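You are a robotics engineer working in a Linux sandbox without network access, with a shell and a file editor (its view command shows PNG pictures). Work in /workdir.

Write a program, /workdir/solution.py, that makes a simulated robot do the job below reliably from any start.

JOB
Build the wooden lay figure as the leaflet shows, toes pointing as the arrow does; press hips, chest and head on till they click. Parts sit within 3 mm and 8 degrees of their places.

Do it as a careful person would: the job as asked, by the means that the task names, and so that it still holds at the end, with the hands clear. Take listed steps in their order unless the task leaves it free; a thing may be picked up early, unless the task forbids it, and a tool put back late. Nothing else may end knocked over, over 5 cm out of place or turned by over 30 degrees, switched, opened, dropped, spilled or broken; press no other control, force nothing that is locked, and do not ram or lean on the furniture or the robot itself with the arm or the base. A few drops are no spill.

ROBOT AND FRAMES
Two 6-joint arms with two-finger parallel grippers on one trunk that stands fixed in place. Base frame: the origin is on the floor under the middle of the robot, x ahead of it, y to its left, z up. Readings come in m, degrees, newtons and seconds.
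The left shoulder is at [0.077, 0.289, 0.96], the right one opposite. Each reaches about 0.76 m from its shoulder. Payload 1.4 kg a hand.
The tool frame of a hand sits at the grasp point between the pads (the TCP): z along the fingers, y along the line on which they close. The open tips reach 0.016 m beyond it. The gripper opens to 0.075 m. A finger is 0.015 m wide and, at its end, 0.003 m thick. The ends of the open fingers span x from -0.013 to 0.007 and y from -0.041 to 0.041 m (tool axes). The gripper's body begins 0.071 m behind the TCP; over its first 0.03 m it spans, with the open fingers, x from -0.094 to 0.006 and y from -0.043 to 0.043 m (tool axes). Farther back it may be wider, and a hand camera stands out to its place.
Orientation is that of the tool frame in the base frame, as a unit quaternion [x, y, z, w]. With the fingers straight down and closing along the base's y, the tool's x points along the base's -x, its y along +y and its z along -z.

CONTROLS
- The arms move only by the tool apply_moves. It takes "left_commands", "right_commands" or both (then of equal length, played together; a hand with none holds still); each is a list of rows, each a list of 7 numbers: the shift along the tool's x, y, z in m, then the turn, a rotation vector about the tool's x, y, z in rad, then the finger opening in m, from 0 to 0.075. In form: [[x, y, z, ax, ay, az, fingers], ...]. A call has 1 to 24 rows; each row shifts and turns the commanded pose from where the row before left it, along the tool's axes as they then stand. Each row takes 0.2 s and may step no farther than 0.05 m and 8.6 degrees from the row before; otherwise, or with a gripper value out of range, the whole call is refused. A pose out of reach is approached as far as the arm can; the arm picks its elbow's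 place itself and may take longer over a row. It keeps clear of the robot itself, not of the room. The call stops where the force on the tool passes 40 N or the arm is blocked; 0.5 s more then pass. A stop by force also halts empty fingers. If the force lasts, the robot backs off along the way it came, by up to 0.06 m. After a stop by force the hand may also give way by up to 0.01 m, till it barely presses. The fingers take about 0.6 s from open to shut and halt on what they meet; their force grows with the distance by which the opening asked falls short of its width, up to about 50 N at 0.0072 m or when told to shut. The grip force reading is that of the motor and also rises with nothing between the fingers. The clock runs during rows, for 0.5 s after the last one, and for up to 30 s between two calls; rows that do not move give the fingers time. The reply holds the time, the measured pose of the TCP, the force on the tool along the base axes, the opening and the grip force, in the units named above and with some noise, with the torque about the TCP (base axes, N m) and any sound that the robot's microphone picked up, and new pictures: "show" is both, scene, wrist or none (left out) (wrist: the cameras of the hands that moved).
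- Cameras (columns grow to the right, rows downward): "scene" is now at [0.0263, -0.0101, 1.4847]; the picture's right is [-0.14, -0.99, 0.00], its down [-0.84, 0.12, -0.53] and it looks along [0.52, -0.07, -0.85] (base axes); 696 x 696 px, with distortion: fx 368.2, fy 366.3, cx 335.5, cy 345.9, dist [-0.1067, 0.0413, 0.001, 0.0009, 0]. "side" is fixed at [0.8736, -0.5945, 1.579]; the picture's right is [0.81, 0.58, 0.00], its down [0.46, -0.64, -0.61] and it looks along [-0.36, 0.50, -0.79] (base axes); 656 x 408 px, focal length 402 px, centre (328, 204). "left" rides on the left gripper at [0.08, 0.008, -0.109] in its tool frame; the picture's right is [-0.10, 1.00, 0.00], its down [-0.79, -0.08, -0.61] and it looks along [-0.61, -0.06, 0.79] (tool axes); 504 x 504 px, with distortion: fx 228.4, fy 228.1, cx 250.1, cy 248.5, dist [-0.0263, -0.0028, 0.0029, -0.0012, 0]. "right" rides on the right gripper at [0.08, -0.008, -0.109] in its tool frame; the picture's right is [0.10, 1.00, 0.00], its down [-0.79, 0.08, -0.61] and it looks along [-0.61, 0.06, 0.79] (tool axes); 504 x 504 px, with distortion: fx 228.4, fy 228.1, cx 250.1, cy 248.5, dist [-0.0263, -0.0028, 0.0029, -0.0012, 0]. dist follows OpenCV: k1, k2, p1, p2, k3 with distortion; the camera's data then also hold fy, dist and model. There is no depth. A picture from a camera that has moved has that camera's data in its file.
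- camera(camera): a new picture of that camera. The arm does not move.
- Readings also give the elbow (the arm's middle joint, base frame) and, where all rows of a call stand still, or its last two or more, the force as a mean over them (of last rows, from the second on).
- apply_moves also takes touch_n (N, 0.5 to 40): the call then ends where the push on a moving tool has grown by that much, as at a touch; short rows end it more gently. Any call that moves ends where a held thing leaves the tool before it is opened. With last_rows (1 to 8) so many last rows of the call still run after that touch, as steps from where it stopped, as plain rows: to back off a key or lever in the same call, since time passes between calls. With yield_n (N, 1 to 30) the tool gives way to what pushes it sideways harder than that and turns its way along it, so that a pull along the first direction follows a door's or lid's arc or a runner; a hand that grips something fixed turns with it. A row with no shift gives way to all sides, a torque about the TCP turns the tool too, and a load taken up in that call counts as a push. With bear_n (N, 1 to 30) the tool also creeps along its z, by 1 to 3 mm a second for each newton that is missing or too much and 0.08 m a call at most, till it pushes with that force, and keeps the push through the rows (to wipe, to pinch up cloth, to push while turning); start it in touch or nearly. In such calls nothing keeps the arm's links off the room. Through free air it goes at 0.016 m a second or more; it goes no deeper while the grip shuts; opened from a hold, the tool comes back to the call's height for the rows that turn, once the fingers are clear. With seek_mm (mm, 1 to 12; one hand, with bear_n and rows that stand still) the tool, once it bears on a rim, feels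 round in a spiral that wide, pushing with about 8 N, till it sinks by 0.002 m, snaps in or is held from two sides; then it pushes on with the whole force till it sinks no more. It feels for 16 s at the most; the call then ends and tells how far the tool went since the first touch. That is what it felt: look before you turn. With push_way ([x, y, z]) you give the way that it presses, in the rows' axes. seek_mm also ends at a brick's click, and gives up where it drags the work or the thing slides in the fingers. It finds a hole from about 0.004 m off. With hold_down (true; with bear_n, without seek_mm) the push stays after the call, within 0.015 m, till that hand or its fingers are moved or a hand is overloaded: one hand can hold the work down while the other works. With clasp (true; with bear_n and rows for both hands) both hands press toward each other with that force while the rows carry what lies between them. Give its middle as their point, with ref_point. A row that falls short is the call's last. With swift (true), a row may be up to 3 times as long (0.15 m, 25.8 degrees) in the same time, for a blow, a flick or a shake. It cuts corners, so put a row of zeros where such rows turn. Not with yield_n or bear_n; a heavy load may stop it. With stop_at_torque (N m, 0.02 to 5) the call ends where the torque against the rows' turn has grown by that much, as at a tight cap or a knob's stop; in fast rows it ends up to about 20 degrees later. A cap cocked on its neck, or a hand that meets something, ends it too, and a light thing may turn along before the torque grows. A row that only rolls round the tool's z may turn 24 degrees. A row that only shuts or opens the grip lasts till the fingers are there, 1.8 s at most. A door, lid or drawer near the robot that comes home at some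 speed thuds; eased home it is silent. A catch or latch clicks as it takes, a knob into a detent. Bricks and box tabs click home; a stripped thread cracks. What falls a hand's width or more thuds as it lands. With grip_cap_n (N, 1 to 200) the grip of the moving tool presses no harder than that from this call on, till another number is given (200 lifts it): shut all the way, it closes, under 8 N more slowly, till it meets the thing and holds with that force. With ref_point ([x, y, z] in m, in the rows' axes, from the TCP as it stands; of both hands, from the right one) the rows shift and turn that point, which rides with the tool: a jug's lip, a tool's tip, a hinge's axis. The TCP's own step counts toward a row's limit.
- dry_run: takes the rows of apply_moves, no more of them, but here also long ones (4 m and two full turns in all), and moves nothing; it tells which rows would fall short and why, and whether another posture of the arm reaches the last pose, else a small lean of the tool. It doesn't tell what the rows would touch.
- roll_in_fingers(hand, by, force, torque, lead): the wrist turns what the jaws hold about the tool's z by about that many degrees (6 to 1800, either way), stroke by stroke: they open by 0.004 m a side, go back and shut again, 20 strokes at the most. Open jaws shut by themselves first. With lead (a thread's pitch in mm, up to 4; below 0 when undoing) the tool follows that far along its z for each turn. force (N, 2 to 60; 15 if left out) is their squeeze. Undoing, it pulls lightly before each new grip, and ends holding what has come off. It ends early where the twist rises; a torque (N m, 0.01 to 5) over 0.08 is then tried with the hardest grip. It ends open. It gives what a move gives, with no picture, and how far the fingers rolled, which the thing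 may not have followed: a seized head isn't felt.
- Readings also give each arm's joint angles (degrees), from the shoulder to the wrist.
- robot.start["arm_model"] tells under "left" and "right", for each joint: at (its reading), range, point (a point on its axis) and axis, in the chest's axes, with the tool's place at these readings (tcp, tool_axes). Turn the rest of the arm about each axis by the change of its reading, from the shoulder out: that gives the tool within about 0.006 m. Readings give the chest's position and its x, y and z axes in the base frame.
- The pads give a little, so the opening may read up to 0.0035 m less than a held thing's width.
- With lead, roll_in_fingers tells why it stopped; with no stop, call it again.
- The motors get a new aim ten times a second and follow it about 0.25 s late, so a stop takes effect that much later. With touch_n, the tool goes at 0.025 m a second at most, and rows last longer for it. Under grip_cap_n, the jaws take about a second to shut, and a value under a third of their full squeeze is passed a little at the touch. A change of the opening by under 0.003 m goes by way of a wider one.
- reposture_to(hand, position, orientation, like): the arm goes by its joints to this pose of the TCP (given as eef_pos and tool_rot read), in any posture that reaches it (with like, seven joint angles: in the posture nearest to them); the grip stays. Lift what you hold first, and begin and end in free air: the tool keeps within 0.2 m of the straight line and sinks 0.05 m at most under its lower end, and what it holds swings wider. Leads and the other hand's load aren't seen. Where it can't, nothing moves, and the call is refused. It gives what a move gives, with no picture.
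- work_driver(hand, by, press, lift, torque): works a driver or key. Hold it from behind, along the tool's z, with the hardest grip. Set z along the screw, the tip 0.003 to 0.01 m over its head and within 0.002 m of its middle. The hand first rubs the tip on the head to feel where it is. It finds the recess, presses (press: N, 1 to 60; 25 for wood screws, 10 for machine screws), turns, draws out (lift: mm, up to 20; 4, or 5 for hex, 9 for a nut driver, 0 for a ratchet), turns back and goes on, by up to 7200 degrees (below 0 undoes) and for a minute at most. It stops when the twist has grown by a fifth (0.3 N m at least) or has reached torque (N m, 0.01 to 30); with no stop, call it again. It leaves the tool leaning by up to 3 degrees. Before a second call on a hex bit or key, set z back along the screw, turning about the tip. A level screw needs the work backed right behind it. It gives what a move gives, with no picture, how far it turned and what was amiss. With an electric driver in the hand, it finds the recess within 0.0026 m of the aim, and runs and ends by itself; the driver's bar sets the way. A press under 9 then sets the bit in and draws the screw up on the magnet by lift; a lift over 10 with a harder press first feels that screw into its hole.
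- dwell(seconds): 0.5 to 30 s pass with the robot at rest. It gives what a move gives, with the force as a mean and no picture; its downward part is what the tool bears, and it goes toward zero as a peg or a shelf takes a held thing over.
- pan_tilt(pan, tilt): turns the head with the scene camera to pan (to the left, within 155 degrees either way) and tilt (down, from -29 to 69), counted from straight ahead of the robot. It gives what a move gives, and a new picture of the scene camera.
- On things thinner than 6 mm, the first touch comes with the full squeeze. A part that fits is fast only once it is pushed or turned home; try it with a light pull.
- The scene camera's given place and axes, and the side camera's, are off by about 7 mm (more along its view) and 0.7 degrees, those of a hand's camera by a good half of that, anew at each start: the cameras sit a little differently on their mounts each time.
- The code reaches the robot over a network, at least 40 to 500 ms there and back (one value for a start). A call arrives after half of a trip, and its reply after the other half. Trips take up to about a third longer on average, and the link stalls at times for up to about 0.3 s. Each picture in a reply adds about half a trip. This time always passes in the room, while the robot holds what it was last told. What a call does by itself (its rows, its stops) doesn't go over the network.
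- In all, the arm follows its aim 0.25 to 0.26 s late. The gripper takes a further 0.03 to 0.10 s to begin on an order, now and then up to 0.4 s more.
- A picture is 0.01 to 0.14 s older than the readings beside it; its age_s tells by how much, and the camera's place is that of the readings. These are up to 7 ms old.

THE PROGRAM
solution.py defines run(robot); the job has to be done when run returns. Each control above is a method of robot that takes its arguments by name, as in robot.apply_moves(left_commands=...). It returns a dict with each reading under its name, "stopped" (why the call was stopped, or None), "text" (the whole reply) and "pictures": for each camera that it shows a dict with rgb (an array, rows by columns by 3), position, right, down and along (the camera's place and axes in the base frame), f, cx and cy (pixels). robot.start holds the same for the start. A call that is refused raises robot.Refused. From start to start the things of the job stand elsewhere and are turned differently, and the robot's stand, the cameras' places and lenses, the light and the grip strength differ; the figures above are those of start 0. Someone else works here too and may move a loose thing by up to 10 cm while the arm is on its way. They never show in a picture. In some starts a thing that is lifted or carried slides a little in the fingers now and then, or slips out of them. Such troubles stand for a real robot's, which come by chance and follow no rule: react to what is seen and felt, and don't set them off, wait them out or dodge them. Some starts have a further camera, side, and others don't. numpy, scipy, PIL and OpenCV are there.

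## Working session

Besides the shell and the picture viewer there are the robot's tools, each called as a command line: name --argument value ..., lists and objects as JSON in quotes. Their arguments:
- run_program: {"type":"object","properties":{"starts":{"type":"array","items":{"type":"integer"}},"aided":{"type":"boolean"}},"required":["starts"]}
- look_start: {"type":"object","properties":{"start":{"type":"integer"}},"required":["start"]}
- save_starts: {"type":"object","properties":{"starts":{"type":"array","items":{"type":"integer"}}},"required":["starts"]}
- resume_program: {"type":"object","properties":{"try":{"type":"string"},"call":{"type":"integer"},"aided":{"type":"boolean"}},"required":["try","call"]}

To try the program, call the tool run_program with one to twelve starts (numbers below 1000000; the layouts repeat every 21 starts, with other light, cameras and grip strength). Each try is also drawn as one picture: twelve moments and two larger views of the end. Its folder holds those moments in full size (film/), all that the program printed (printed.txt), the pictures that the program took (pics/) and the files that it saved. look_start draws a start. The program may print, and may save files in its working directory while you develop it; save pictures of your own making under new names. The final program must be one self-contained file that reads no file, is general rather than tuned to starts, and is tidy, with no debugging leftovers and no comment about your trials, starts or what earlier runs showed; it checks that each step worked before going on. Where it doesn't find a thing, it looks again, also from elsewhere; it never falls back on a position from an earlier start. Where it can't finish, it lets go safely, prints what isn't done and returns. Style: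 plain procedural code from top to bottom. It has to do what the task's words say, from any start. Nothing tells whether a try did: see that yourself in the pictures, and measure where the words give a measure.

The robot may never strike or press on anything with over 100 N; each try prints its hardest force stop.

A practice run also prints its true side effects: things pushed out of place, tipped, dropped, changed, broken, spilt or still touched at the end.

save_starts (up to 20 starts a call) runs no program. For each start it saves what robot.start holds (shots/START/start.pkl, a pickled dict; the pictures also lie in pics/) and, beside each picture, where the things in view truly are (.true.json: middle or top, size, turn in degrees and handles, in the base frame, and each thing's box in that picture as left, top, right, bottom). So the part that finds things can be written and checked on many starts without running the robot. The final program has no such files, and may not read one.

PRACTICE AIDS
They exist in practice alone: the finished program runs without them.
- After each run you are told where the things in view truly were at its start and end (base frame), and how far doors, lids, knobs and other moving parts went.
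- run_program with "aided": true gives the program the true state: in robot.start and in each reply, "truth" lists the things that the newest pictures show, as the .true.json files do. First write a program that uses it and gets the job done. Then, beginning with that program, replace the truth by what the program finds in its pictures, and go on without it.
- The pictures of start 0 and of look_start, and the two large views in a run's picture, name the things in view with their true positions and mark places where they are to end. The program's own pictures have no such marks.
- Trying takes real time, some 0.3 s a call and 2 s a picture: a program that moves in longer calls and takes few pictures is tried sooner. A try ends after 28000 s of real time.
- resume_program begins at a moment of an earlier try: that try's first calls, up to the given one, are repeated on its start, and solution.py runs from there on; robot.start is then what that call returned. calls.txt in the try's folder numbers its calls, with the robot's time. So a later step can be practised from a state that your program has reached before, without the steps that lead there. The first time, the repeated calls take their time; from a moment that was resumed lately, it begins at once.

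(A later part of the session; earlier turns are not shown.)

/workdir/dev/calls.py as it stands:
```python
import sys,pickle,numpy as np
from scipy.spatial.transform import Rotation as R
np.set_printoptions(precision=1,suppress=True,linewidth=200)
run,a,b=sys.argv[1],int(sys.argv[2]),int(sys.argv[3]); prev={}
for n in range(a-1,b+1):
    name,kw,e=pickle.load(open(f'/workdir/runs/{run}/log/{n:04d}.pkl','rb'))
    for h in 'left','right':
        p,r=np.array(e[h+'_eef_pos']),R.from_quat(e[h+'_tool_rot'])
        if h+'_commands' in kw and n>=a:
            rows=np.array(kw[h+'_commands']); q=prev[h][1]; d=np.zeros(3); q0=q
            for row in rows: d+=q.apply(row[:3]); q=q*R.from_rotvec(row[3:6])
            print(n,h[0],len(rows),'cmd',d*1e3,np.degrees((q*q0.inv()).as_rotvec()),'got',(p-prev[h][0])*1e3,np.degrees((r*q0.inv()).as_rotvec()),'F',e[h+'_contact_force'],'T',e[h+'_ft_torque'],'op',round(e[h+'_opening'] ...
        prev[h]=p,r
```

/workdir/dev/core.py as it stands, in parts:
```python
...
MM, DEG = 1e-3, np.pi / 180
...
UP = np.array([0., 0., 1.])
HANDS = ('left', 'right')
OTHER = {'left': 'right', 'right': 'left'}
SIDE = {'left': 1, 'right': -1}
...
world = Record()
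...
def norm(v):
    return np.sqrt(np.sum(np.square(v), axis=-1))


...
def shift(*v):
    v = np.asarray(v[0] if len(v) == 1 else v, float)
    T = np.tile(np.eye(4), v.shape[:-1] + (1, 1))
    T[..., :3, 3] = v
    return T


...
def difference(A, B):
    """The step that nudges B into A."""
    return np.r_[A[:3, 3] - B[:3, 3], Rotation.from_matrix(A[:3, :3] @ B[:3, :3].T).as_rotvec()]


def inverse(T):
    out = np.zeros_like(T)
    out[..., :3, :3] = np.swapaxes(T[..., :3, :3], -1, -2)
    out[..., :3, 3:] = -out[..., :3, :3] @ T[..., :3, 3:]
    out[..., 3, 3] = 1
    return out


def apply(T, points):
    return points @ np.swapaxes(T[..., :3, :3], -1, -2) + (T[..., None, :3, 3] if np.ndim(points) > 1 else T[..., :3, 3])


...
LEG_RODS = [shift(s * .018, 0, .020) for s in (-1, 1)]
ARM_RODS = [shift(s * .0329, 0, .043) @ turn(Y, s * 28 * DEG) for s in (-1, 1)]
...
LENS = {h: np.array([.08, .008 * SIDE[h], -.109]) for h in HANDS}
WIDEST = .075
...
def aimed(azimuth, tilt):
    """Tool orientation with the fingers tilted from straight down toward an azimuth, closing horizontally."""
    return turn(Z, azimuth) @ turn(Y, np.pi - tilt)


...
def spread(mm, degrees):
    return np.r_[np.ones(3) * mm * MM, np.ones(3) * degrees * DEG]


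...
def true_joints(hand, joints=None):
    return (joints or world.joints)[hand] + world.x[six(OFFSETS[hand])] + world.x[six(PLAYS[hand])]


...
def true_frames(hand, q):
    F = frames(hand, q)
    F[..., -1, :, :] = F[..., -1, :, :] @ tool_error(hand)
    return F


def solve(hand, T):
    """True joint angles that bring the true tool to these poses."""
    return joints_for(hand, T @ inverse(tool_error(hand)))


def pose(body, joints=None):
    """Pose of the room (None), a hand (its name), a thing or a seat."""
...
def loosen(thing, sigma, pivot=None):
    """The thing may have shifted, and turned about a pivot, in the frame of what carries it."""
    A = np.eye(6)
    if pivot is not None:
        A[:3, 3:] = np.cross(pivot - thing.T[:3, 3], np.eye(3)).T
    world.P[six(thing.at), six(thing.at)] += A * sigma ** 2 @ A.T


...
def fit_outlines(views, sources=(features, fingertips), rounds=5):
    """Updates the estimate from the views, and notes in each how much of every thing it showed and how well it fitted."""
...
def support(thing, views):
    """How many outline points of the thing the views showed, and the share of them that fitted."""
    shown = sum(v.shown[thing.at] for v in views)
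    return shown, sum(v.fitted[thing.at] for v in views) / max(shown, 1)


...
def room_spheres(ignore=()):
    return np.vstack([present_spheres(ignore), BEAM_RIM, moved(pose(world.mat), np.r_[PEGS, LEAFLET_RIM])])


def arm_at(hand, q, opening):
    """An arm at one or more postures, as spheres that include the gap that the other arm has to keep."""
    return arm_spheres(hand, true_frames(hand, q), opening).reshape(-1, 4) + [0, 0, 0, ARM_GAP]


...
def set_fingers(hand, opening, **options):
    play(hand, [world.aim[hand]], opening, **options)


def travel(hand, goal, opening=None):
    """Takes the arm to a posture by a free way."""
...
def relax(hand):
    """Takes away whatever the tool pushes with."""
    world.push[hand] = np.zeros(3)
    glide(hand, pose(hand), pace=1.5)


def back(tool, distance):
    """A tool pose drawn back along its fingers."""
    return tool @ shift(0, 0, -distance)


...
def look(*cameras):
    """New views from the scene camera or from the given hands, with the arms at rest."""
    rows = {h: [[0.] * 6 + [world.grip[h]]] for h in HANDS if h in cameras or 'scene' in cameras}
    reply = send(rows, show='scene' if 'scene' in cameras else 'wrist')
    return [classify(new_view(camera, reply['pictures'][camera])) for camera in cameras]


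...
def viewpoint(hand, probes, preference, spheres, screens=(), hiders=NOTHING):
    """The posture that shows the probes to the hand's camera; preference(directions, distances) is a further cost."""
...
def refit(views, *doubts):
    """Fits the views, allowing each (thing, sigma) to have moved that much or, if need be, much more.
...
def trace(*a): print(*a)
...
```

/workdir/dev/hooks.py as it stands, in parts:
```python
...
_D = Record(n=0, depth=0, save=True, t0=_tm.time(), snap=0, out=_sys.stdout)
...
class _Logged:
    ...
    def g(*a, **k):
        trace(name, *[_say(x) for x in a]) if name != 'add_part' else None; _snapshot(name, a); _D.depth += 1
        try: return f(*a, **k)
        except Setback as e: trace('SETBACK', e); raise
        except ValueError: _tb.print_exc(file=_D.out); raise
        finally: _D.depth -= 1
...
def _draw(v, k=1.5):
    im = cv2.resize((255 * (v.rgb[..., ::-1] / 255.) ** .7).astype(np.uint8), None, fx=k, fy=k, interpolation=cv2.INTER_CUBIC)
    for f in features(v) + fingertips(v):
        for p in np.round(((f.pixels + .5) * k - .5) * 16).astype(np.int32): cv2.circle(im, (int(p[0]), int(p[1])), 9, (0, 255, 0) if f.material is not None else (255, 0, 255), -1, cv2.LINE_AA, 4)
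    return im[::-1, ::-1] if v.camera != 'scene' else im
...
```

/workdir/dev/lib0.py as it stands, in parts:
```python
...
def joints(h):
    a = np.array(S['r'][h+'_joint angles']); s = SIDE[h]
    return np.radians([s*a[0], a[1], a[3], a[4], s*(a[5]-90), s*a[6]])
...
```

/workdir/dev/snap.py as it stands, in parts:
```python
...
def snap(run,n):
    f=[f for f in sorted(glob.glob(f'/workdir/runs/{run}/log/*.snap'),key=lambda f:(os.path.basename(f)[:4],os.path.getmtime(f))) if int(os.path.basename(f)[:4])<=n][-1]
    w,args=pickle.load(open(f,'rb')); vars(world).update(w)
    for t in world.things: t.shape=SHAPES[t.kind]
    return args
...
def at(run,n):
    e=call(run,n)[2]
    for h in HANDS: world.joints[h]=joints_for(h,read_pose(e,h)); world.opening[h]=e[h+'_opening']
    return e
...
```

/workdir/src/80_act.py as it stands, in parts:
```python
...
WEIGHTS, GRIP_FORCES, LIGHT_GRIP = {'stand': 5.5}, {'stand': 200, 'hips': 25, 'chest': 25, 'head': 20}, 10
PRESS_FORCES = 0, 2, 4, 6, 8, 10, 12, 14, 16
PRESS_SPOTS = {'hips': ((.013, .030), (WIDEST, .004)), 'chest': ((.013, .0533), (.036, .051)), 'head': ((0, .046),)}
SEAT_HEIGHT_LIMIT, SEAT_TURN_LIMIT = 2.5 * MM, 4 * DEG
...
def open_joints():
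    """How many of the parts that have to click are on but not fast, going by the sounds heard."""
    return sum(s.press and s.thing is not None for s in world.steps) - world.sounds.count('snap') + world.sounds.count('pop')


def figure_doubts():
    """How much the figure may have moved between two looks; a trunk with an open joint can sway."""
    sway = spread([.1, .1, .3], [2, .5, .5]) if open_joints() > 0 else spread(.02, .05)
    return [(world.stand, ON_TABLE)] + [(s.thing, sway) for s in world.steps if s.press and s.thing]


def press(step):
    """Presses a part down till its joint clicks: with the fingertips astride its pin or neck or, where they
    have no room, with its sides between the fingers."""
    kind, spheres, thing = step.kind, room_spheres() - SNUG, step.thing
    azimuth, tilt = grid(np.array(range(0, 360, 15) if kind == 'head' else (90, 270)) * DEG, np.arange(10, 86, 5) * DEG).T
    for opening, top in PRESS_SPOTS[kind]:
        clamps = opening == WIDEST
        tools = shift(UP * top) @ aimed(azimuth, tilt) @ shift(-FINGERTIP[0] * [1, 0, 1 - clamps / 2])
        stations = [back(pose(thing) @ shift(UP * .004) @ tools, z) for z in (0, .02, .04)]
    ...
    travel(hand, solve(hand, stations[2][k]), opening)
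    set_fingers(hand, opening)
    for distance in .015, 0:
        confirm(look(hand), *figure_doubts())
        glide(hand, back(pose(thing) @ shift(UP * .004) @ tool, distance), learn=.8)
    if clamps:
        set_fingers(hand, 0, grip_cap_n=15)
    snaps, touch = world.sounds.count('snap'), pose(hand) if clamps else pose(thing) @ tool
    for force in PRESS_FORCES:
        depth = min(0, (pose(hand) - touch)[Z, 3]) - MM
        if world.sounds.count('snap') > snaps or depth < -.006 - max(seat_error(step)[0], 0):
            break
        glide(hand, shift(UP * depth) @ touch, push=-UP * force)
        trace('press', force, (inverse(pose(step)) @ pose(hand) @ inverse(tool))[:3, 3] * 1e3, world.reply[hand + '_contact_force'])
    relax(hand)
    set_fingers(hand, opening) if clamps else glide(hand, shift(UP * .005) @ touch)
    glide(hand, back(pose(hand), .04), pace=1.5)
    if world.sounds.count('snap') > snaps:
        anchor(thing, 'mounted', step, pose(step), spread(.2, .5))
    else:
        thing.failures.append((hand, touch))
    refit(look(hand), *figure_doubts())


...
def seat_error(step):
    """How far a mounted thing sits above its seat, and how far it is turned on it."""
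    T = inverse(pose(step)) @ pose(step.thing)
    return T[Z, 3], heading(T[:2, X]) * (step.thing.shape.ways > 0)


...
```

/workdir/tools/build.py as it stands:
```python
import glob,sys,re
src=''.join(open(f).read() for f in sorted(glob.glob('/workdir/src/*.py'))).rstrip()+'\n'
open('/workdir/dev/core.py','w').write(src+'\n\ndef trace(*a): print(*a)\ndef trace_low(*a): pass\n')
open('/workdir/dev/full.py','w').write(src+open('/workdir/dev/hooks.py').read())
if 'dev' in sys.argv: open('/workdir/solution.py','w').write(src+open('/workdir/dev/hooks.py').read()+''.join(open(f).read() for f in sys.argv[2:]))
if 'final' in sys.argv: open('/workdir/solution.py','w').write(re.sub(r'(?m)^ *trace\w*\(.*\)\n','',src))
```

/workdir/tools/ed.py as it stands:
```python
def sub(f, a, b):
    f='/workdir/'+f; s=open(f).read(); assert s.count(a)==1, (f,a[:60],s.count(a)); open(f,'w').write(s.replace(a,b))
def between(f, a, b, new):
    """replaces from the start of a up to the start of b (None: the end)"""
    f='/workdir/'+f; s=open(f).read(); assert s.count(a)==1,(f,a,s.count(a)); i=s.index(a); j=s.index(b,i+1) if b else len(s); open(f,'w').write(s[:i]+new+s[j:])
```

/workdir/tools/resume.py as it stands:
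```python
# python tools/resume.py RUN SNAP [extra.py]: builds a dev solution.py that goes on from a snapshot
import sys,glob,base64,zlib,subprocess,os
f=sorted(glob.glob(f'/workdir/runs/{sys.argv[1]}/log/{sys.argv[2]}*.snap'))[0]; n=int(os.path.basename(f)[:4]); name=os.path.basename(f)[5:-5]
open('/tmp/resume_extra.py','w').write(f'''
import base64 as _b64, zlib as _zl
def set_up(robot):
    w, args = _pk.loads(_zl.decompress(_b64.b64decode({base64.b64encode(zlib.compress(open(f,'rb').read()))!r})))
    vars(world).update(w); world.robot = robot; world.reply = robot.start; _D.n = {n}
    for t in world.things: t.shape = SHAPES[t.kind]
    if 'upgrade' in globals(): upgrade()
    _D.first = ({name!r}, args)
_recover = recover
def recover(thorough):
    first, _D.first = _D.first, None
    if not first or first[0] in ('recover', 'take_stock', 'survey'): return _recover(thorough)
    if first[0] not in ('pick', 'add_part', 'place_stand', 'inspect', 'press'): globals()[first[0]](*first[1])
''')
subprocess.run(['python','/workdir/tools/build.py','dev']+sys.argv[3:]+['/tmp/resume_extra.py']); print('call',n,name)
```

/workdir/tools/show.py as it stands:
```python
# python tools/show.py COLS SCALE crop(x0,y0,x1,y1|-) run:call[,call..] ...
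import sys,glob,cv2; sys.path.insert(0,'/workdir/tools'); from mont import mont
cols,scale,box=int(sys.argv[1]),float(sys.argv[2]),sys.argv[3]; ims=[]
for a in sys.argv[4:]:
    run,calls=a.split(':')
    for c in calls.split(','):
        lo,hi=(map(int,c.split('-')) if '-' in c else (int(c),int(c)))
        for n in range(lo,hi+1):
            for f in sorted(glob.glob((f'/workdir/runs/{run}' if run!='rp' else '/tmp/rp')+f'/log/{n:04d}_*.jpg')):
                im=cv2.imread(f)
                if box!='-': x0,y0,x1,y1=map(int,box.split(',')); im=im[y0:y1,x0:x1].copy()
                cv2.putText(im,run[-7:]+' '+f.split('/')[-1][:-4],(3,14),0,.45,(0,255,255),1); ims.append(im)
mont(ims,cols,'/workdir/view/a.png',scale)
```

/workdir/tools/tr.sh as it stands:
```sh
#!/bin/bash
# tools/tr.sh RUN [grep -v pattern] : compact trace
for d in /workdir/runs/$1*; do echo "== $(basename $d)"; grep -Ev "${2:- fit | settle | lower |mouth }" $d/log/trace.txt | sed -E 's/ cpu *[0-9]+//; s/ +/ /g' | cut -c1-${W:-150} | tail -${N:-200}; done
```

```bash
cd /workdir; grep -Ev "stock| found | aim | miss| lower |mouth |press [0-9]" runs/026_start0/log/trace.txt | sed -E 's/ cpu *[0-9]+//; s/ +/ /g' | cut -c1-130 | awk '{n=substr($0,2,5)+0} n<230' | grep -v "^\[[0-9]* " | head -90
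```

```text
(no output)
```

```bash
cd /workdir; cp -r src /tmp/src_v5; python - <<'E'
import sys; sys.path.insert(0,'tools')
from ed import sub
sub('src/80_act.py',"PRESS_FORCES = 0, 2, 4, 6, 8, 10, 12, 14, 16\n","PRESS_FORCES = {'hips': 9, 'chest': 9, 'head': 16}\n")
sub('src/80_act.py',"""    for force in PRESS_FORCES:
        depth = min(0, (pose(hand) - touch)[Z, 3]) - MM
        if world.sounds.count('snap') > snaps or depth < -.006 - max(seat_error(step)[0], 0):
            break
        glide(hand, shift(UP * depth) @ touch, push=-UP * force)
        trace('press', force, (inverse(pose(step)) @ pose(hand) @ inverse(tool))[:3, 3] * 1e3, world.reply[hand + '_contact_force'])
    relax(hand)
""","""    bear_down(hand, touch, PRESS_FORCES[kind], .005 + max(seat_error(step)[0], 0))
""")
sub('src/80_act.py',"""def press(step):""","""def bear_down(hand, touch, most_force, most_depth):
    \"\"\"Pushes down from a pose, harder and harder, till something is heard. The figure gives way sideways,
    so the tool is steered back over it before the force is raised.\"\"\"
    sounds, force, aside = len(world.sounds), 0, np.zeros(3)
    for _ in range(2 * most_force + 6):
        depth = max((touch - pose(hand))[Z, 3], 0)
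        if len(world.sounds) > sounds or depth > most_depth or force > most_force:
            break
        glide(hand, shift(aside - UP * (depth + MM / 2)) @ touch, push=-UP * force)
        drift = (pose(hand) - touch)[:3, 3] * [1, 1, 0]
        trace('press', force, (pose(hand) - touch)[:3, 3] * 1e3, aside * 1e3, world.reply[hand + '_contact_force'])
        aside -= .6 * drift
        force += norm(drift) < .0025
    relax(hand)


def press(step):""")
E
cat > /tmp/x1.py <<'E'
_glide=glide; X1=Record(w=None)
def glide(hand, tool, learn=0., push=None, pace=1.):
    r=_glide(hand, tool, learn, push, pace)
    if X1.w and (push is not None or X1.always):
        v=look(X1.w); x,P=world.x.copy(),world.P.copy()
        hips=world.steps[8].thing; head=world.steps[11].thing
        loosen(hips, spread([.2,.2,.3],[4,4,2])); loosen(head, spread([.1,.1,3],.5)); fit_outlines(v,(features,))
        cv2.imwrite(f'log/{_D.n:04d}_{X1.w}.jpg', _draw(v[0]))
        trace('     lean', difference(pose(hips),pose(world.steps[8]))/spread(1,1), 'head', seat_error(world.steps[11])[0]*1e3, support(head,v), support(hips,v))
        world.x,world.P=x,P
    return r
_bd=bear_down
def bear_down(hand,touch,*a):
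    w=OTHER[hand]; X1.always=False
    spheres=np.vstack([room_spheres(), arm_at(hand,true_joints(hand),0.02)])
    travel(w, viewpoint(w, apply(pose(world.steps[10]),UP*.03)[None], lambda d,r: 10*abs(r-.2)+5*abs(d[:,2]+.3)+3*abs(d@touch[:3,Z]), spheres), WIDEST)
    refit(look(w),*figure_doubts()); X1.w=w
    _bd(hand,touch,*a); X1.w=None; X1.hand=hand
def build():
    step=world.steps[11]; press(step)
    if open_joints()>0: trace('open joints'); return
    hand=X1.hand; w=OTHER[hand]
    # push tests on the near rod tip
    chest=world.steps[10].thing
    tips=[apply(pose(chest)@T, UP*.092) for T in ARM_RODS]; tip=min(tips,key=lambda p:-SIDE[hand]*p[1])
    for name,az,d in ('back',0,np.array([1.,0,0])),:
        tool=shift(tip)@aimed(az*DEG,65*DEG)@shift(0,0,-.007)
        travel(hand,solve(hand,back(tool,.05)),.03); refit(look(*HANDS),*figure_doubts())
        for z in .02,0,0: _glide(hand,back(tool,z),learn=.8)
        set_fingers(hand,0,grip_cap_n=10); trace('gripped',world.opening[hand])
        X1.w=w; X1.always=True; T0=pose(hand)
        for d in np.eye(3)[[0,1]]:
            for k in 1,2,3,4,0,-1,-2,-3,-4,0:
                glide(hand,shift(d*k*MM)@T0); trace('move',d*k,difference(pose(hand),T0)/spread(1,1),world.reply[hand+'_contact_force'])
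                if open_joints()>0: return
        for k in 6,8,10,12,15,18:
            glide(hand,shift(k*MM,0,0)@T0); trace('move',k,difference(pose(hand),T0)/spread(1,1),world.reply[hand+'_contact_force'])
            if open_joints()>0: return
def clear_away(): pass
E
grep -n "press head" runs/026_start7/log/trace.txt | head -2; ls runs/026_start7/log/*press.snap
```

```text
416:[ 562   1251s cpu 123] press head seat [0.446, -0.012, 0.986]
451:[ 612   1366s cpu 127] press head seat [0.445, -0.012, 0.986]
runs/026_start7/log/0435_press.snap
runs/026_start7/log/0520_press.snap
runs/026_start7/log/0562_press.snap
runs/026_start7/log/0580_press.snap
runs/026_start7/log/0593_press.snap
runs/026_start7/log/0612_press.snap
runs/026_start7/log/0658_press.snap
```

```bash
cd /workdir; python tools/resume.py 026_start7 0562_press /tmp/x1.py; sed -n 1,3p runs/026_start7/calls.txt; sed -n 561,564p runs/026_start7/calls.txt | cut -c1-200
```

```text
call 562 press
1 0.9 s reposture_to
2 1.7 s reposture_to
3 4.1 s apply_moves
561 1250.4 s apply_moves
562 1251.2 s apply_moves
563 1255.2 s apply_moves
564 1258.2 s apply_moves
```

resume_program --try "026_start7" --call 562

```text
start 7: the program ran to its end; ended at 1339 s after 47 calls; force stops 0; side effects: lf chest is still touched; picture: runs/027_start7/film.png
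truly, at the start (base frame, m): figure stand middle [0.507, 0.035, 0.82], turned 57.0 degrees; waist ball middle [0.332, 0.095, 0.746], turned 135.0 degrees; wooden foot middle [0.365, 0.011, 0.745], turned 136.0 degrees; wooden shin middle [0.516, 0.219, 0.763], turned 141.0 degrees; knee ball middle [0.451, 0.264, 0.746], turned 29.0 degrees; wooden thigh middle [0.589, 0.191, 0.766], turned 168.0 degrees; wooden upper arm middle [0.378, 0.072, 0.76], turned 89.0 degrees; wooden forearm middle [0.34, -0.212, 0.756], turned -135.0 degrees; wooden hand middle [0.557, -0.408, 0.745], turned -132.0 degrees; wooden foot middle [0.314, 0.327, 0.745], turned -13.0 degrees; wooden shin middle [0.57, 0.316, 0.763], turned -28.0 degrees; knee ball middle [0.491, 0.466, 0.737], turned -51.0 degrees; wooden thigh middle [0.437, 0.206, 0.766], turned -93.0 degrees; wooden upper arm middle [0.47, -0.216, 0.76], turned 94.0 degrees; wooden forearm middle [0.638, -0.298, 0.756], turned -4.0 degrees; wooden hand middle [0.533, -0.141, 0.753], turned 54.0 degrees
truly, at the end (base frame, m): figure stand middle [0.45, -0.019, 0.82], turned 88.0 degrees; waist ball middle [0.451, -0.017, 0.927], turned 89.0 degrees; wooden foot middle [0.459, -0.037, 0.765], turned 91.0 degrees; wooden shin middle [0.45, -0.037, 0.796], turned 67.0 degrees; knee ball middle [0.451, -0.001, 0.828], turned -70.0 degrees; wooden thigh middle [0.451, -0.001, 0.862], turned 135.0 degrees; wooden upper arm middle [0.378, 0.072, 0.76], turned 89.0 degrees; wooden forearm middle [0.34, -0.212, 0.756], turned -135.0 degrees; wooden hand middle [0.557, -0.408, 0.745], turned -132.0 degrees; wooden foot middle [0.459, -0.002, 0.765], turned 90.0 degrees; wooden shin middle [0.451, -0.001, 0.796], turned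 -58.0 degrees; knee ball middle [0.45, -0.037, 0.828], turned -59.0 degrees; wooden thigh middle [0.45, -0.038, 0.862], turned -108.0 degrees; wooden upper arm middle [0.47, -0.216, 0.76], turned 94.0 degrees; wooden forearm middle [0.638, -0.298, 0.756], turned -4.0 degrees; wooden hand middle [0.533, -0.141, 0.753], turned 54.0 degrees
Not done: a upper arm is not on; a upper arm is not on; a forearm is not on; a forearm is not on; a hand is not on; a hand is not on; a joint of the trunk has not clicked
```

```bash
cd /workdir; N=150 W=170 tools/tr.sh 027 " fit "
```

```text
== 027_start7
[ 562 1251s] press head seat [0.446, -0.012, 0.986]
[ 562 1251s] press with right [ 0. 300. 35. 3.7]
[ 573 1275s] lean [ 0.29 0.1 -0.01 -0.09 0.53 -0.62] head 4.753534069493748 (34.0, 0.6176470588235294) (28.0, 1.0)
[ 573 1275s] press 0 [2.38 1.67 1.18] [0. 0. 0.] [0.9, -0.4, 2.1]
[ 575 1278s] lean [ 0.29 0.12 -0.06 -0.02 0.56 -0.66] head 4.672992572710921 (35.0, 0.6) (28.0, 1.0)
[ 575 1278s] press 0 [2.06 2.2 1.13] [-1.43 -1. 0. ] [1.4, 0.9, 2.3]
[ 577 1281s] lean [ 0.32 0.11 -0.05 0. 0.5 -0.65] head 4.93181714968749 (35.0, 0.6) (28.0, 1.0)
[ 577 1281s] press 0 [1.49 1.17 1.46] [-2.66 -2.32 0. ] [0.9, 1.9, 2.1]
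[ 579 1284s] lean [ 0.34 0.13 -0.08 0.54 0.39 -0.49] head 5.238884552617229 (34.0, 0.6470588235294118) (28.0, 1.0)
[ 579 1284s] press 1 [-0.08 -0.71 1.1 ] [-3.55 -3.02 0. ] [-0.1, -0.1, 1.0]
[ 581 1287s] lean [ 0.35 0.13 -0.06 0.55 0.29 -0.7 ] head 4.971976858908378 (33.0, 0.6363636363636364) (28.0, 1.0)
[ 581 1287s] press 2 [-0.97 -0.64 0.61] [-3.51 -2.59 0. ] [-1.6, -1.4, 0.6]
[ 583 1290s] lean [ 0.35 0.13 -0.08 0.76 0.35 -0.77] head 4.994994969280353 (33.0, 0.6363636363636364) (28.0, 1.0)
[ 583 1290s] press 3 [-1.27 -0.07 0.44] [-2.92 -2.21 0. ] [-1.6, -0.5, 2.0]
[ 585 1293s] lean [ 0.3 0.13 -0.12 0.43 0.31 -0.79] head 4.822630280193585 (34.0, 0.6176470588235294) (28.0, 1.0)
[ 585 1293s] press 4 [ 0.05 -0.56 -0.04] [-2.16 -2.16 0. ] [-1.3, 0.1, 3.4]
[ 587 1296s] lean [ 0.32 0.13 -0.11 0.67 0.29 -0.71] head 4.57367517927143 (33.0, 0.6363636363636364) (28.0, 1.0)
[ 587 1296s] press 5 [-0.45 -0.08 -0.42] [-2.19 -1.82 0. ] [-0.6, -1.3, 3.8]
[ 589 1300s] lean [ 0.3 0.13 -0.13 0.45 0.43 -0.65] head 3.9847266034293005 (34.0, 0.6470588235294118) (28.0, 1.0)
[ 589 1300s] press 6 [ 0.54 0.33 -0.72] [-1.92 -1.78 0. ] [-0.4, -0.8, 5.9]
[ 591 1303s] lean [ 0.33 0.12 -0.08 0.47 0.51 -0.81] head 3.581748888609626 (33.0, 0.5757575757575758) (28.0, 1.0)
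[ 591 1303s] press 7 [ 0.63 0.51 -1.42] [-2.24 -1.97 0. ] [-1.0, -0.5, 5.7]
[ 593 1306s] lean [ 0.34 0.12 -0.08 0.32 0.48 -0.88] head 3.0844206455903356 (32.0, 0.5625) (28.0, 1.0)
[ 593 1306s] press 8 [ 0.22 0.68 -1.91] [-2.62 -2.28 0. ] [1.1, 1.1, 9.2]
[ 595 1309s] lean [ 0.36 0.14 -0.17 0.77 0.4 -1. ] head 3.282958826295812 (31.0, 0.5806451612903226) (28.0, 1.0)
[ 595 1309s] press 9 [-0.24 -1.04 -2.61] [-2.75 -2.69 0. ] [0.5, 1.2, 9.1]
[ 596 1309s] ['heard: snap'] None
[ 597 1312s] lean [ 0.35 0.13 -0.14 0.89 0.33 -0.76] head -0.19045902885750365 (29.0, 0.6206896551724138) (28.0, 1.0)
[ 597 1312s] press 10 [-0.94 -0.8 -6.79] [-2.61 -2.06 0. ] [-0.6, -0.6, 8.7]
[ 607 1333s] ['heard: pop'] None
[ 607 1336s] gripped 0.0057
[ 609 1339s] lean [ 0.32 0.09 0.47 -2.27 0.98 1.48] head -0.5582304785316516 (30.0, 0.8) (28.0, 1.0)
[ 609 1339s] move [1. 0. 0.] [ 1.92 4.83 2.75 1.3 -0.45 0.56] [-0.8, -0.7, -0.1]
[ 609 1339s] end; real 1111 MB 141
```

```bash
cd /workdir; cat > tools/g.sh <<'E'
#!/bin/bash
# tools/g.sh RUN FROM TO [grep -v pattern]
awk -v a=$2 -v b=$3 '{n=substr($0,2,4)+0} n>=a && n<=b' /workdir/runs/$1/log/trace.txt | grep -Ev "${4:-stock| found }" | sed -E 's/ cpu *[0-9]+//; s/ +/ /g; s/^\[ ?/[/' | uniq | cut -c1-${W:-140}
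E
chmod +x tools/g.sh; tools/g.sh 026_start0 0 330 "stock| found | aim | lower |mouth " | head -130
```

```text
[2 2s] recover
[2 2s] survey
[44 106s] stand@[0.554, 0.075, 0.739] lean0 hips@[0.444, -0.173, 0.739] lean0 waist@[0.474, -0.1, 0.739] lean0 chest@[0.549, -0.487, 0.73] l
[44 106s] left [ 0.97 0.87 0.05 1.79 -0.43 3.5 ] [-1.09 0.67 -2.71]
[44 106s] right [ 0.74 -1. 0.03 -1.13 -0.25 0.83] [3.86 3.69 4.59]
[48 115s] place_stand
[48 115s] stand to [ 0.55 -0.02 0.74] 0.15144986948263878 5.9115284881645564
[48 115s] pick stand@[0.557, 0.075, 0.739] lean0 left cost 5.9 tilt 45 REST
[50 121s] fit l stand 62/0.87
[53 127s] fit l stand 57/0.95
[54 130s] miss [ 2.33 0.88 -0.21]
[55 132s] miss [-1.9 -1.48 -0.09]
[56 133s] miss [-0.9 -0.57 0.84]
[60 140s] fit l stand 52/0.98 open 3.2
[60 140s] put_down stand@[0.546, 0.078, 0.754] lean2 
[62 144s] fit l stand 52/0.98 open 3.2
[67 156s] fit l stand 53/0.96
[67 156s] pick foot@[0.455, 0.026, 0.739] lean0 right cost 5.0 tilt 49
[71 171s] fit r foot 33/1.00
[74 178s] fit r foot 38/0.92
[75 181s] miss [ -3.08 -12.63 -14.37]
[76 183s] miss [ -8. -12.17 -11.78]
[77 186s] miss [ -7.92 -11.81 -10.89]
[78 188s] miss [ -7.75 -11.67 -10.31]
[80 191s] SETBACK the fingers did not shut on the foot
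[80 191s] CAUGHT the fingers did not shut on the foot
[80 191s] recover
[92 219s] place_stand
[92 219s] pick foot@[0.628, -0.231, 0.739] lean0 right cost 5.3 tilt 49
[94 234s] fit r foot 42/0.98
[97 240s] fit r foot 50/0.62
[98 243s] miss [ 0.77 -0.44 -0.39]
[100 248s] SETBACK the fingers did not shut on the foot
[100 248s] CAUGHT the fingers did not shut on the foot
[100 248s] recover
[148 350s] place_stand
[148 350s] pick foot@[0.641, -0.242, 0.739] lean0 right cost 5.3 tilt 49
[150 359s] fit r foot 42/0.95
[153 365s] fit r foot 44/0.61
[154 368s] miss [-0.09 -0.04 -0. ]
[156 372s] SETBACK the fingers did not shut on the foot
[156 372s] CAUGHT the fingers did not shut on the foot
[156 372s] recover
[171 403s] place_stand
[171 403s] pick foot@[0.659, -0.254, 0.739] lean0 right cost 5.0 tilt 49
[173 412s] fit r foot 29/0.93
[176 418s] fit r foot 39/0.56
[177 421s] miss [-0.72 -1.34 -0.64]
[178 422s] miss [-1.92 -0.3 0.46]
[182 430s] fit r foot 9/0.89 open 13.6
[182 430s] thread foot@[0.656, -0.25, 0.757] lean8 foot seat [0.548, -0.031, 0.759]
[185 437s] fit l+r foot 43/0.98 stand 65/0.97 open 13.6
[188 444s] fit l+r foot 44/1.00 stand 56/0.96 open 13.6
[194 455s] fit l+r foot 43/0.93 stand 60/0.93 open 13.6
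[194 455s] seat foot@[0.545, -0.031, 0.896] lean0 foot seat [0.545, -0.03, 0.759] 
[197 462s] ['heard: thud'] None
[199 466s] fit l+r foot 65/0.75 stand 70/0.96
[199 466s] seated foot [-0.13 2.64]
[199 466s] pick foot@[0.456, 0.026, 0.739] lean0 right cost 7.6 tilt 45
[202 479s] fit r foot 36/1.00
[205 485s] fit r foot 42/1.00
[206 488s] miss [ -7.28 -15.42 -17.96]
[207 491s] miss [ -8.28 -17.47 -17.01]
[208 494s] miss [ -8.2 -17.66 -15.81]
[209 496s] miss [ -8.91 -13.55 -15.89]
[211 500s] SETBACK the fingers did not shut on the foot
[211 500s] CAUGHT the fingers did not shut on the foot
[211 500s] recover
[214 511s] SETBACK the right arm did not arrive
[214 511s] CAUGHT the right arm did not arrive
[214 511s] recover
[227 540s] pick foot@[0.454, 0.024, 0.739] lean0 right cost 8.9 tilt 8 REST
[229 552s] fit r foot 48/0.98
[232 559s] fit r foot 57/0.98
[233 562s] miss [ 0.32 -0.21 -0.32]
[237 570s] fit r foot 44/0.80 open 16.6
[237 570s] put_down foot@[0.454, 0.021, 0.759] lean2 
[240 577s] fit r foot 39/0.87 open 16.6
[245 588s] fit r foot 50/0.88
[245 588s] pick foot@[0.492, -0.276, 0.739] lean0 right cost 4.4 tilt 55
[247 593s] fit r foot 22/1.00
[250 599s] fit r foot 30/0.87
[251 602s] miss [ 0.83 0.16 -0.18]
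[255 610s] fit r foot 13/1.00 open 14.1
[255 610s] thread foot@[0.494, -0.275, 0.767] lean2 foot seat [0.547, 0.007, 0.759]
[258 618s] fit l+r foot 36/0.72 stand 64/0.61 open 14.1
[261 624s] fit l+r foot 37/0.70 stand 68/0.79 open 14.1
[266 634s] fit l+r foot 36/0.75 stand 71/0.80 open 14.1
[268 639s] fit l+r foot 36/0.75 stand 67/0.85 open 14.1
[271 645s] fit l+r foot 35/0.80 stand 69/0.86 open 14.1
[275 653s] fit l+r foot 37/0.76 stand 72/0.88 open 14.1
[277 658s] fit l+r foot 36/0.78 stand 67/0.82 open 14.1
[280 665s] fit l+r foot 37/0.73 stand 67/0.79 open 14.1
[285 674s] fit l+r foot 36/0.75 stand 73/0.86 open 14.1
[287 680s] fit l+r foot 37/0.81 stand 69/0.84 open 14.1
[290 686s] fit l+r foot 36/0.75 stand 69/0.84 open 14.1
[295 696s] fit l+r foot 36/0.75 stand 75/0.88 open 14.1
[295 696s] seat foot@[0.547, 0.009, 0.894] lean1 foot seat [0.547, 0.01, 0.759] 
[303 718s] fit l+r foot 49/0.94 stand 115/0.85
[303 718s] seated foot [0.17 0.8 ]
[303 718s] pick shin@[0.455, 0.091, 0.74] lean0 right cost 0.6 tilt 45
[306 726s] fit r shin 63/1.00
[309 733s] fit r shin 70/0.96
[310 736s] miss [-1.97 -0.05 -0.06]
[314 742s] fit r shin 44/1.00 open 15.8
[314 742s] thread shin@[0.454, 0.091, 0.761] lean2 shin seat [0.545, -0.027, 0.772]
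[317 749s] fit l+r shin 68/1.00 stand 92/0.97 open 15.8
[320 755s] fit l+r shin 69/1.00 stand 92/0.98 open 15.8
[324 763s] fit l+r shin 68/1.00 stand 94/0.98 open 15.8
[326 768s] fit l+r shin 69/0.97 stand 89/0.97 open 15.8
[329 773s] fit l+r shin 69/1.00 stand 89/0.97 open 15.8
```

```bash
cd /workdir; python dev/snap.py 026_start0 right 74 78; python dev/snap.py 026_start0 right 205 207; python dev/calls.py 026_start0 75 80; python dev/calls.py 026_start0 97 101; python dev/calls.py 026_start0 154 157; python tools/show.py 4 .5 - 026_start0:71,74,205,94,97,153,176,182
```

```text
74 ['f1-stand 8.5', 'f2-stand 8.3', 'f3-stand 5.5', 'body-stand 7.4']
75 ['f1-stand 7.9', 'f2-stand 6.5', 'f3-stand 7.3', 'f1-foot 8.2', 'body-stand 2.7']
76 ['f1-stand 11.6', 'f2-stand 11.5', 'f3-stand 11.3', 'f1-foot 8.6', 'body-stand 2.7']
77 ['f1-stand 11.4', 'f2-stand 11.3', 'f3-stand 11.5', 'f1-foot 8.2', 'body-stand 3.0']
78 ['f1-stand 11.1', 'f2-stand 11.1', 'f3-stand 11.8', 'f1-foot 7.7', 'body-stand 3.3']
205 ['body-stand 6.7']
206 ['f1-foot 7.1', 'body-stand 2.0']
207 ['f3-stand 10.4', 'f1-foot 6.6', 'body-stand 2.9']
75 r 11 cmd [ -8.9  10.1 -11.4] [-0.5  0.6  0.5] got [ 4.3  7.6 -1.3] [ 0.9 -1.5 -0.6] F [-0.6, -2.8, 2.8] T [0.03, -0.12, 0.03] op 44.0 
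76 r 10 cmd [-9.5  1.6 -8.2] [-1.1  1.6  0.7] got [-2.5  4.5  1.9] [-0.1  0.   0.5] F [-1.3, -1.4, 2.9] T [0.09, -0.12, 0.04] op 44.0 
77 r 10 cmd [-8.  -1.1 -9.4] [-1.   1.6  0.4] got [-0.6  0.4 -0.7] [-0.3  0.   0. ] F [-1.0, -3.0, 2.9] T [0.05, -0.15, -0.03] op 44.0 
78 r 9 cmd [-7.6 -1.3 -9. ] [-0.8  1.6  0.4] got [-0.3  0.2 -0.6] [-0.1 -0.1 -0. ] F [1.3, -1.3, 4.6] T [0.11, -0.19, -0.03] op 44.0 
79 r 1 cmd [0. 0. 0.] [0. 0. 0.] got [-0.9 -0.2  0.2] [-0.   0.3  0.2] F [-0.6, -2.6, 3.9] T [0.07, -0.18, -0.01] op 19.0 
80 r 1 cmd [0. 0. 0.] [0. 0. 0.] got [ 1.   0.3 -0.2] [ 0.1 -0.3  0. ] F [0.8, -1.9, 4.1] T [0.09, -0.2, 0.02] op 0.0 
97 r 1 cmd [0. 0. 0.] [0. 0. 0.] got [-0.1 -0.1 -0.2] [0. 0. 0.] F [-0.2, 0.2, 1.0] T [-0.02, 0.02, -0.01] op 50.0 
98 r 9 cmd [ 4.5 -5.8 -7.3] [-0.1  0.1  0.8] got [ 3.7 -5.6 -8.2] [-0.5  0.1  0.9] F [0.3, 0.5, 0.6] T [-0.03, -0.01, 0.01] op 50.0 
99 r 1 cmd [0. 0. 0.] [0. 0. 0.] got [ 0.5  1.1 -0.8] [0.3 0.3 0.3] F [-9.3, -4.6, 1.7] T [0.02, -0.04, 0.04] op 19.6 
100 r 1 cmd [0. 0. 0.] [0. 0. 0.] got [ 0.  -1.8  0. ] [-0.1  0.1 -0.3] F [-6.6, -3.1, 1.3] T [0.01, -0.05, 0.0] op 0.0 
101 r 1 cmd [0. 0. 0.] [0. 0. 0.] got [-1.6 -0.9  0.6] [-0.6  0.1  0.2] F [0.5, 0.7, 0.5] T [-0.06, 0.07, -0.01] op 15.1 
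154 r 10 cmd [ 7.6 -7.1 -8.3] [-0.1  0.1  0.4] got [ 7.6 -7.3 -8.8] [-0.1  0.5 -0.1] F [-2.0, -0.4, -0.2] T [0.01, -0.03, -0.06] op 49.9 
155 r 1 cmd [0. 0. 0.] [0. 0. 0.] got [ 2.9  0.1 -0.7] [ 0.  -0.7  0.2] F [2.0, 1.1, 0.1] T [0.0, 0.03, -0.01] op 19.7 
156 r 1 cmd [0. 0. 0.] [0. 0. 0.] got [-0.1 -0.1  0.5] [-0.   0.6  0. ] F [0.9, 1.1, 0.6] T [-0.02, -0.02, -0.01] op 0.0 
157 r 1 cmd [0. 0. 0.] [0. 0. 0.] got [-0.4 -1.3 -0.9] [-0.2 -0.1 -0.1] F [-0.3, 0.1, 0.2] T [-0.03, -0.01, -0.03] op 14.7 
```

View /workdir/view/a.png

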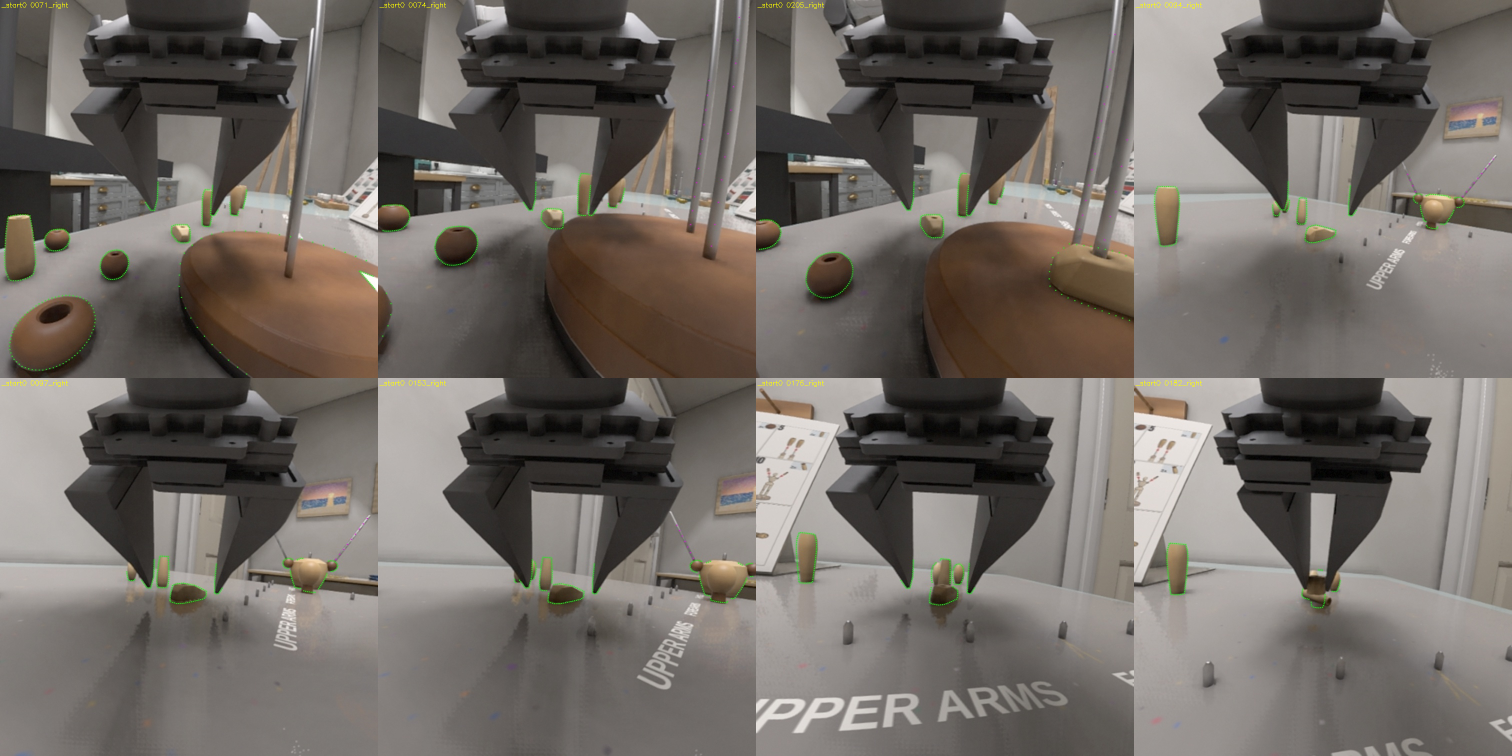

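```bash
cd /workdir; cat > /tmp/h.py <<'E'
import sys; sys.path.insert(0,'/workdir/dev')
from snap import *
run='026_start0'
for a,ns in (74,(74,75,76,78)),(205,(205,206,207,209)):
    thing,move=snap(run,a)
    G=pose(thing)@move.take
    print('goal tips',[np.round(apply(inverse(G)@pose(world.stand)@T,UP*.143)*1e3) for T in LEG_RODS], 'q',solve('right',G)/DEG)
    for n in ns:
        at(run,n); F=true_frames('right',true_joints('right'))
        rods=[apply(pose(world.stand)@T,np.array([UP*z for z in(.143,.11,.08)])) for T in LEG_RODS]
        print(n,'tool',[np.round(apply(inverse(F[-1]),r)*1e3).tolist() for r in rods],'l3',[np.round(apply(inverse(F[3]),r[0])*1e3).tolist() for r in rods], 'cam', np.round(apply(inverse(pose(world.stand))@F[-1],LENS['right'])*1e3), np.round((world.joints['right']-world.aim['right'])/DEG) if 0 else '')
E
python /tmp/h.py; ls runs/026_start0/film | head -20; ls runs/026_start0/pics | head; python tools/show.py 2 1 - 026_start3:500-560 >/dev/null
```

```text
goal tips [array([ -57.,  -59., -157.]), array([ -78.,  -74., -133.])] q [ 27.39  65.66  59.34  51.85 -49.02 -85.83]
74 tool [[[-54.0, -59.0, -135.0], [-29.0, -59.0, -113.0], [-6.0, -58.0, -94.0]], [[-75.0, -74.0, -109.0], [-50.0, -73.0, -88.0], [-27.0, -72.0, -68.0]]] l3 [[-56.0, 30.0, 94.0], [-71.0, 63.0, 95.0]] cam [-100.   17.   44.] 
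75 tool [[[-51.0, -57.0, -138.0], [-26.0, -55.0, -116.0], [-3.0, -54.0, -97.0]], [[-72.0, -71.0, -112.0], [-47.0, -69.0, -91.0], [-24.0, -68.0, -71.0]]] l3 [[-53.0, 25.0, 96.0], [-69.0, 58.0, 97.0]] cam [-93.  14.  42.] 
76 tool [[[-46.0, -56.0, -141.0], [-21.0, -55.0, -119.0], [2.0, -53.0, -100.0]], [[-67.0, -71.0, -115.0], [-42.0, -69.0, -94.0], [-19.0, -68.0, -75.0]]] l3 [[-52.0, 20.0, 97.0], [-68.0, 52.0, 99.0]] cam [-88.  16.  44.] 
78 tool [[[-46.0, -57.0, -143.0], [-21.0, -55.0, -121.0], [2.0, -54.0, -102.0]], [[-67.0, -71.0, -117.0], [-42.0, -70.0, -96.0], [-19.0, -68.0, -76.0]]] l3 [[-53.0, 18.0, 97.0], [-69.0, 50.0, 99.0]] cam [-87.  17.  43.] 
goal tips [array([ -42.,  -60., -164.]), array([ -64.,  -76., -142.])] q [ 29.62  63.14  63.76  47.54 -44.97 -82.36]
205 tool [[[-35.0, -58.0, -143.0], [-12.0, -58.0, -119.0], [9.0, -57.0, -98.0]], [[-57.0, -75.0, -120.0], [-34.0, -74.0, -97.0], [-13.0, -73.0, -75.0]]] l3 [[-57.0, 6.0, 103.0], [-76.0, 37.0, 104.0]] cam [-91.  16.  57.] 
206 tool [[[-30.0, -53.0, -145.0], [-7.0, -51.0, -122.0], [15.0, -49.0, -101.0]], [[-52.0, -69.0, -122.0], [-28.0, -67.0, -99.0], [-7.0, -65.0, -77.0]]] l3 [[-51.0, 1.0, 105.0], [-70.0, 31.0, 107.0]] cam [-82.  10.  57.] 
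207 tool [[[-29.0, -52.0, -146.0], [-6.0, -49.0, -123.0], [16.0, -47.0, -102.0]], [[-51.0, -68.0, -123.0], [-27.0, -66.0, -99.0], [-6.0, -64.0, -78.0]]] l3 [[-50.0, -0.0, 105.0], [-68.0, 30.0, 107.0]] cam [-80.   9.  57.] 
209 tool [[[-28.0, -53.0, -148.0], [-5.0, -52.0, -124.0], [16.0, -50.0, -103.0]], [[-50.0, -70.0, -125.0], [-27.0, -68.0, -101.0], [-6.0, -67.0, -80.0]]] l3 [[-52.0, -2.0, 104.0], [-70.0, 29.0, 106.0]] cam [-80.  12.  57.] 
00_0s.png
01_97s.png
02_201s.png
03_382s.png
04_700s.png
05_960s.png
06_1463s.png
07_1897s.png
08_2142s.png
09_2243s.png
10_2518s.png
11_2580s.png
000_left.json
000_left.png
000_right.json
000_right.png
000_scene.json
000_scene.png
000_side.json
000_side.png
006_scene.json
006_scene.png
```

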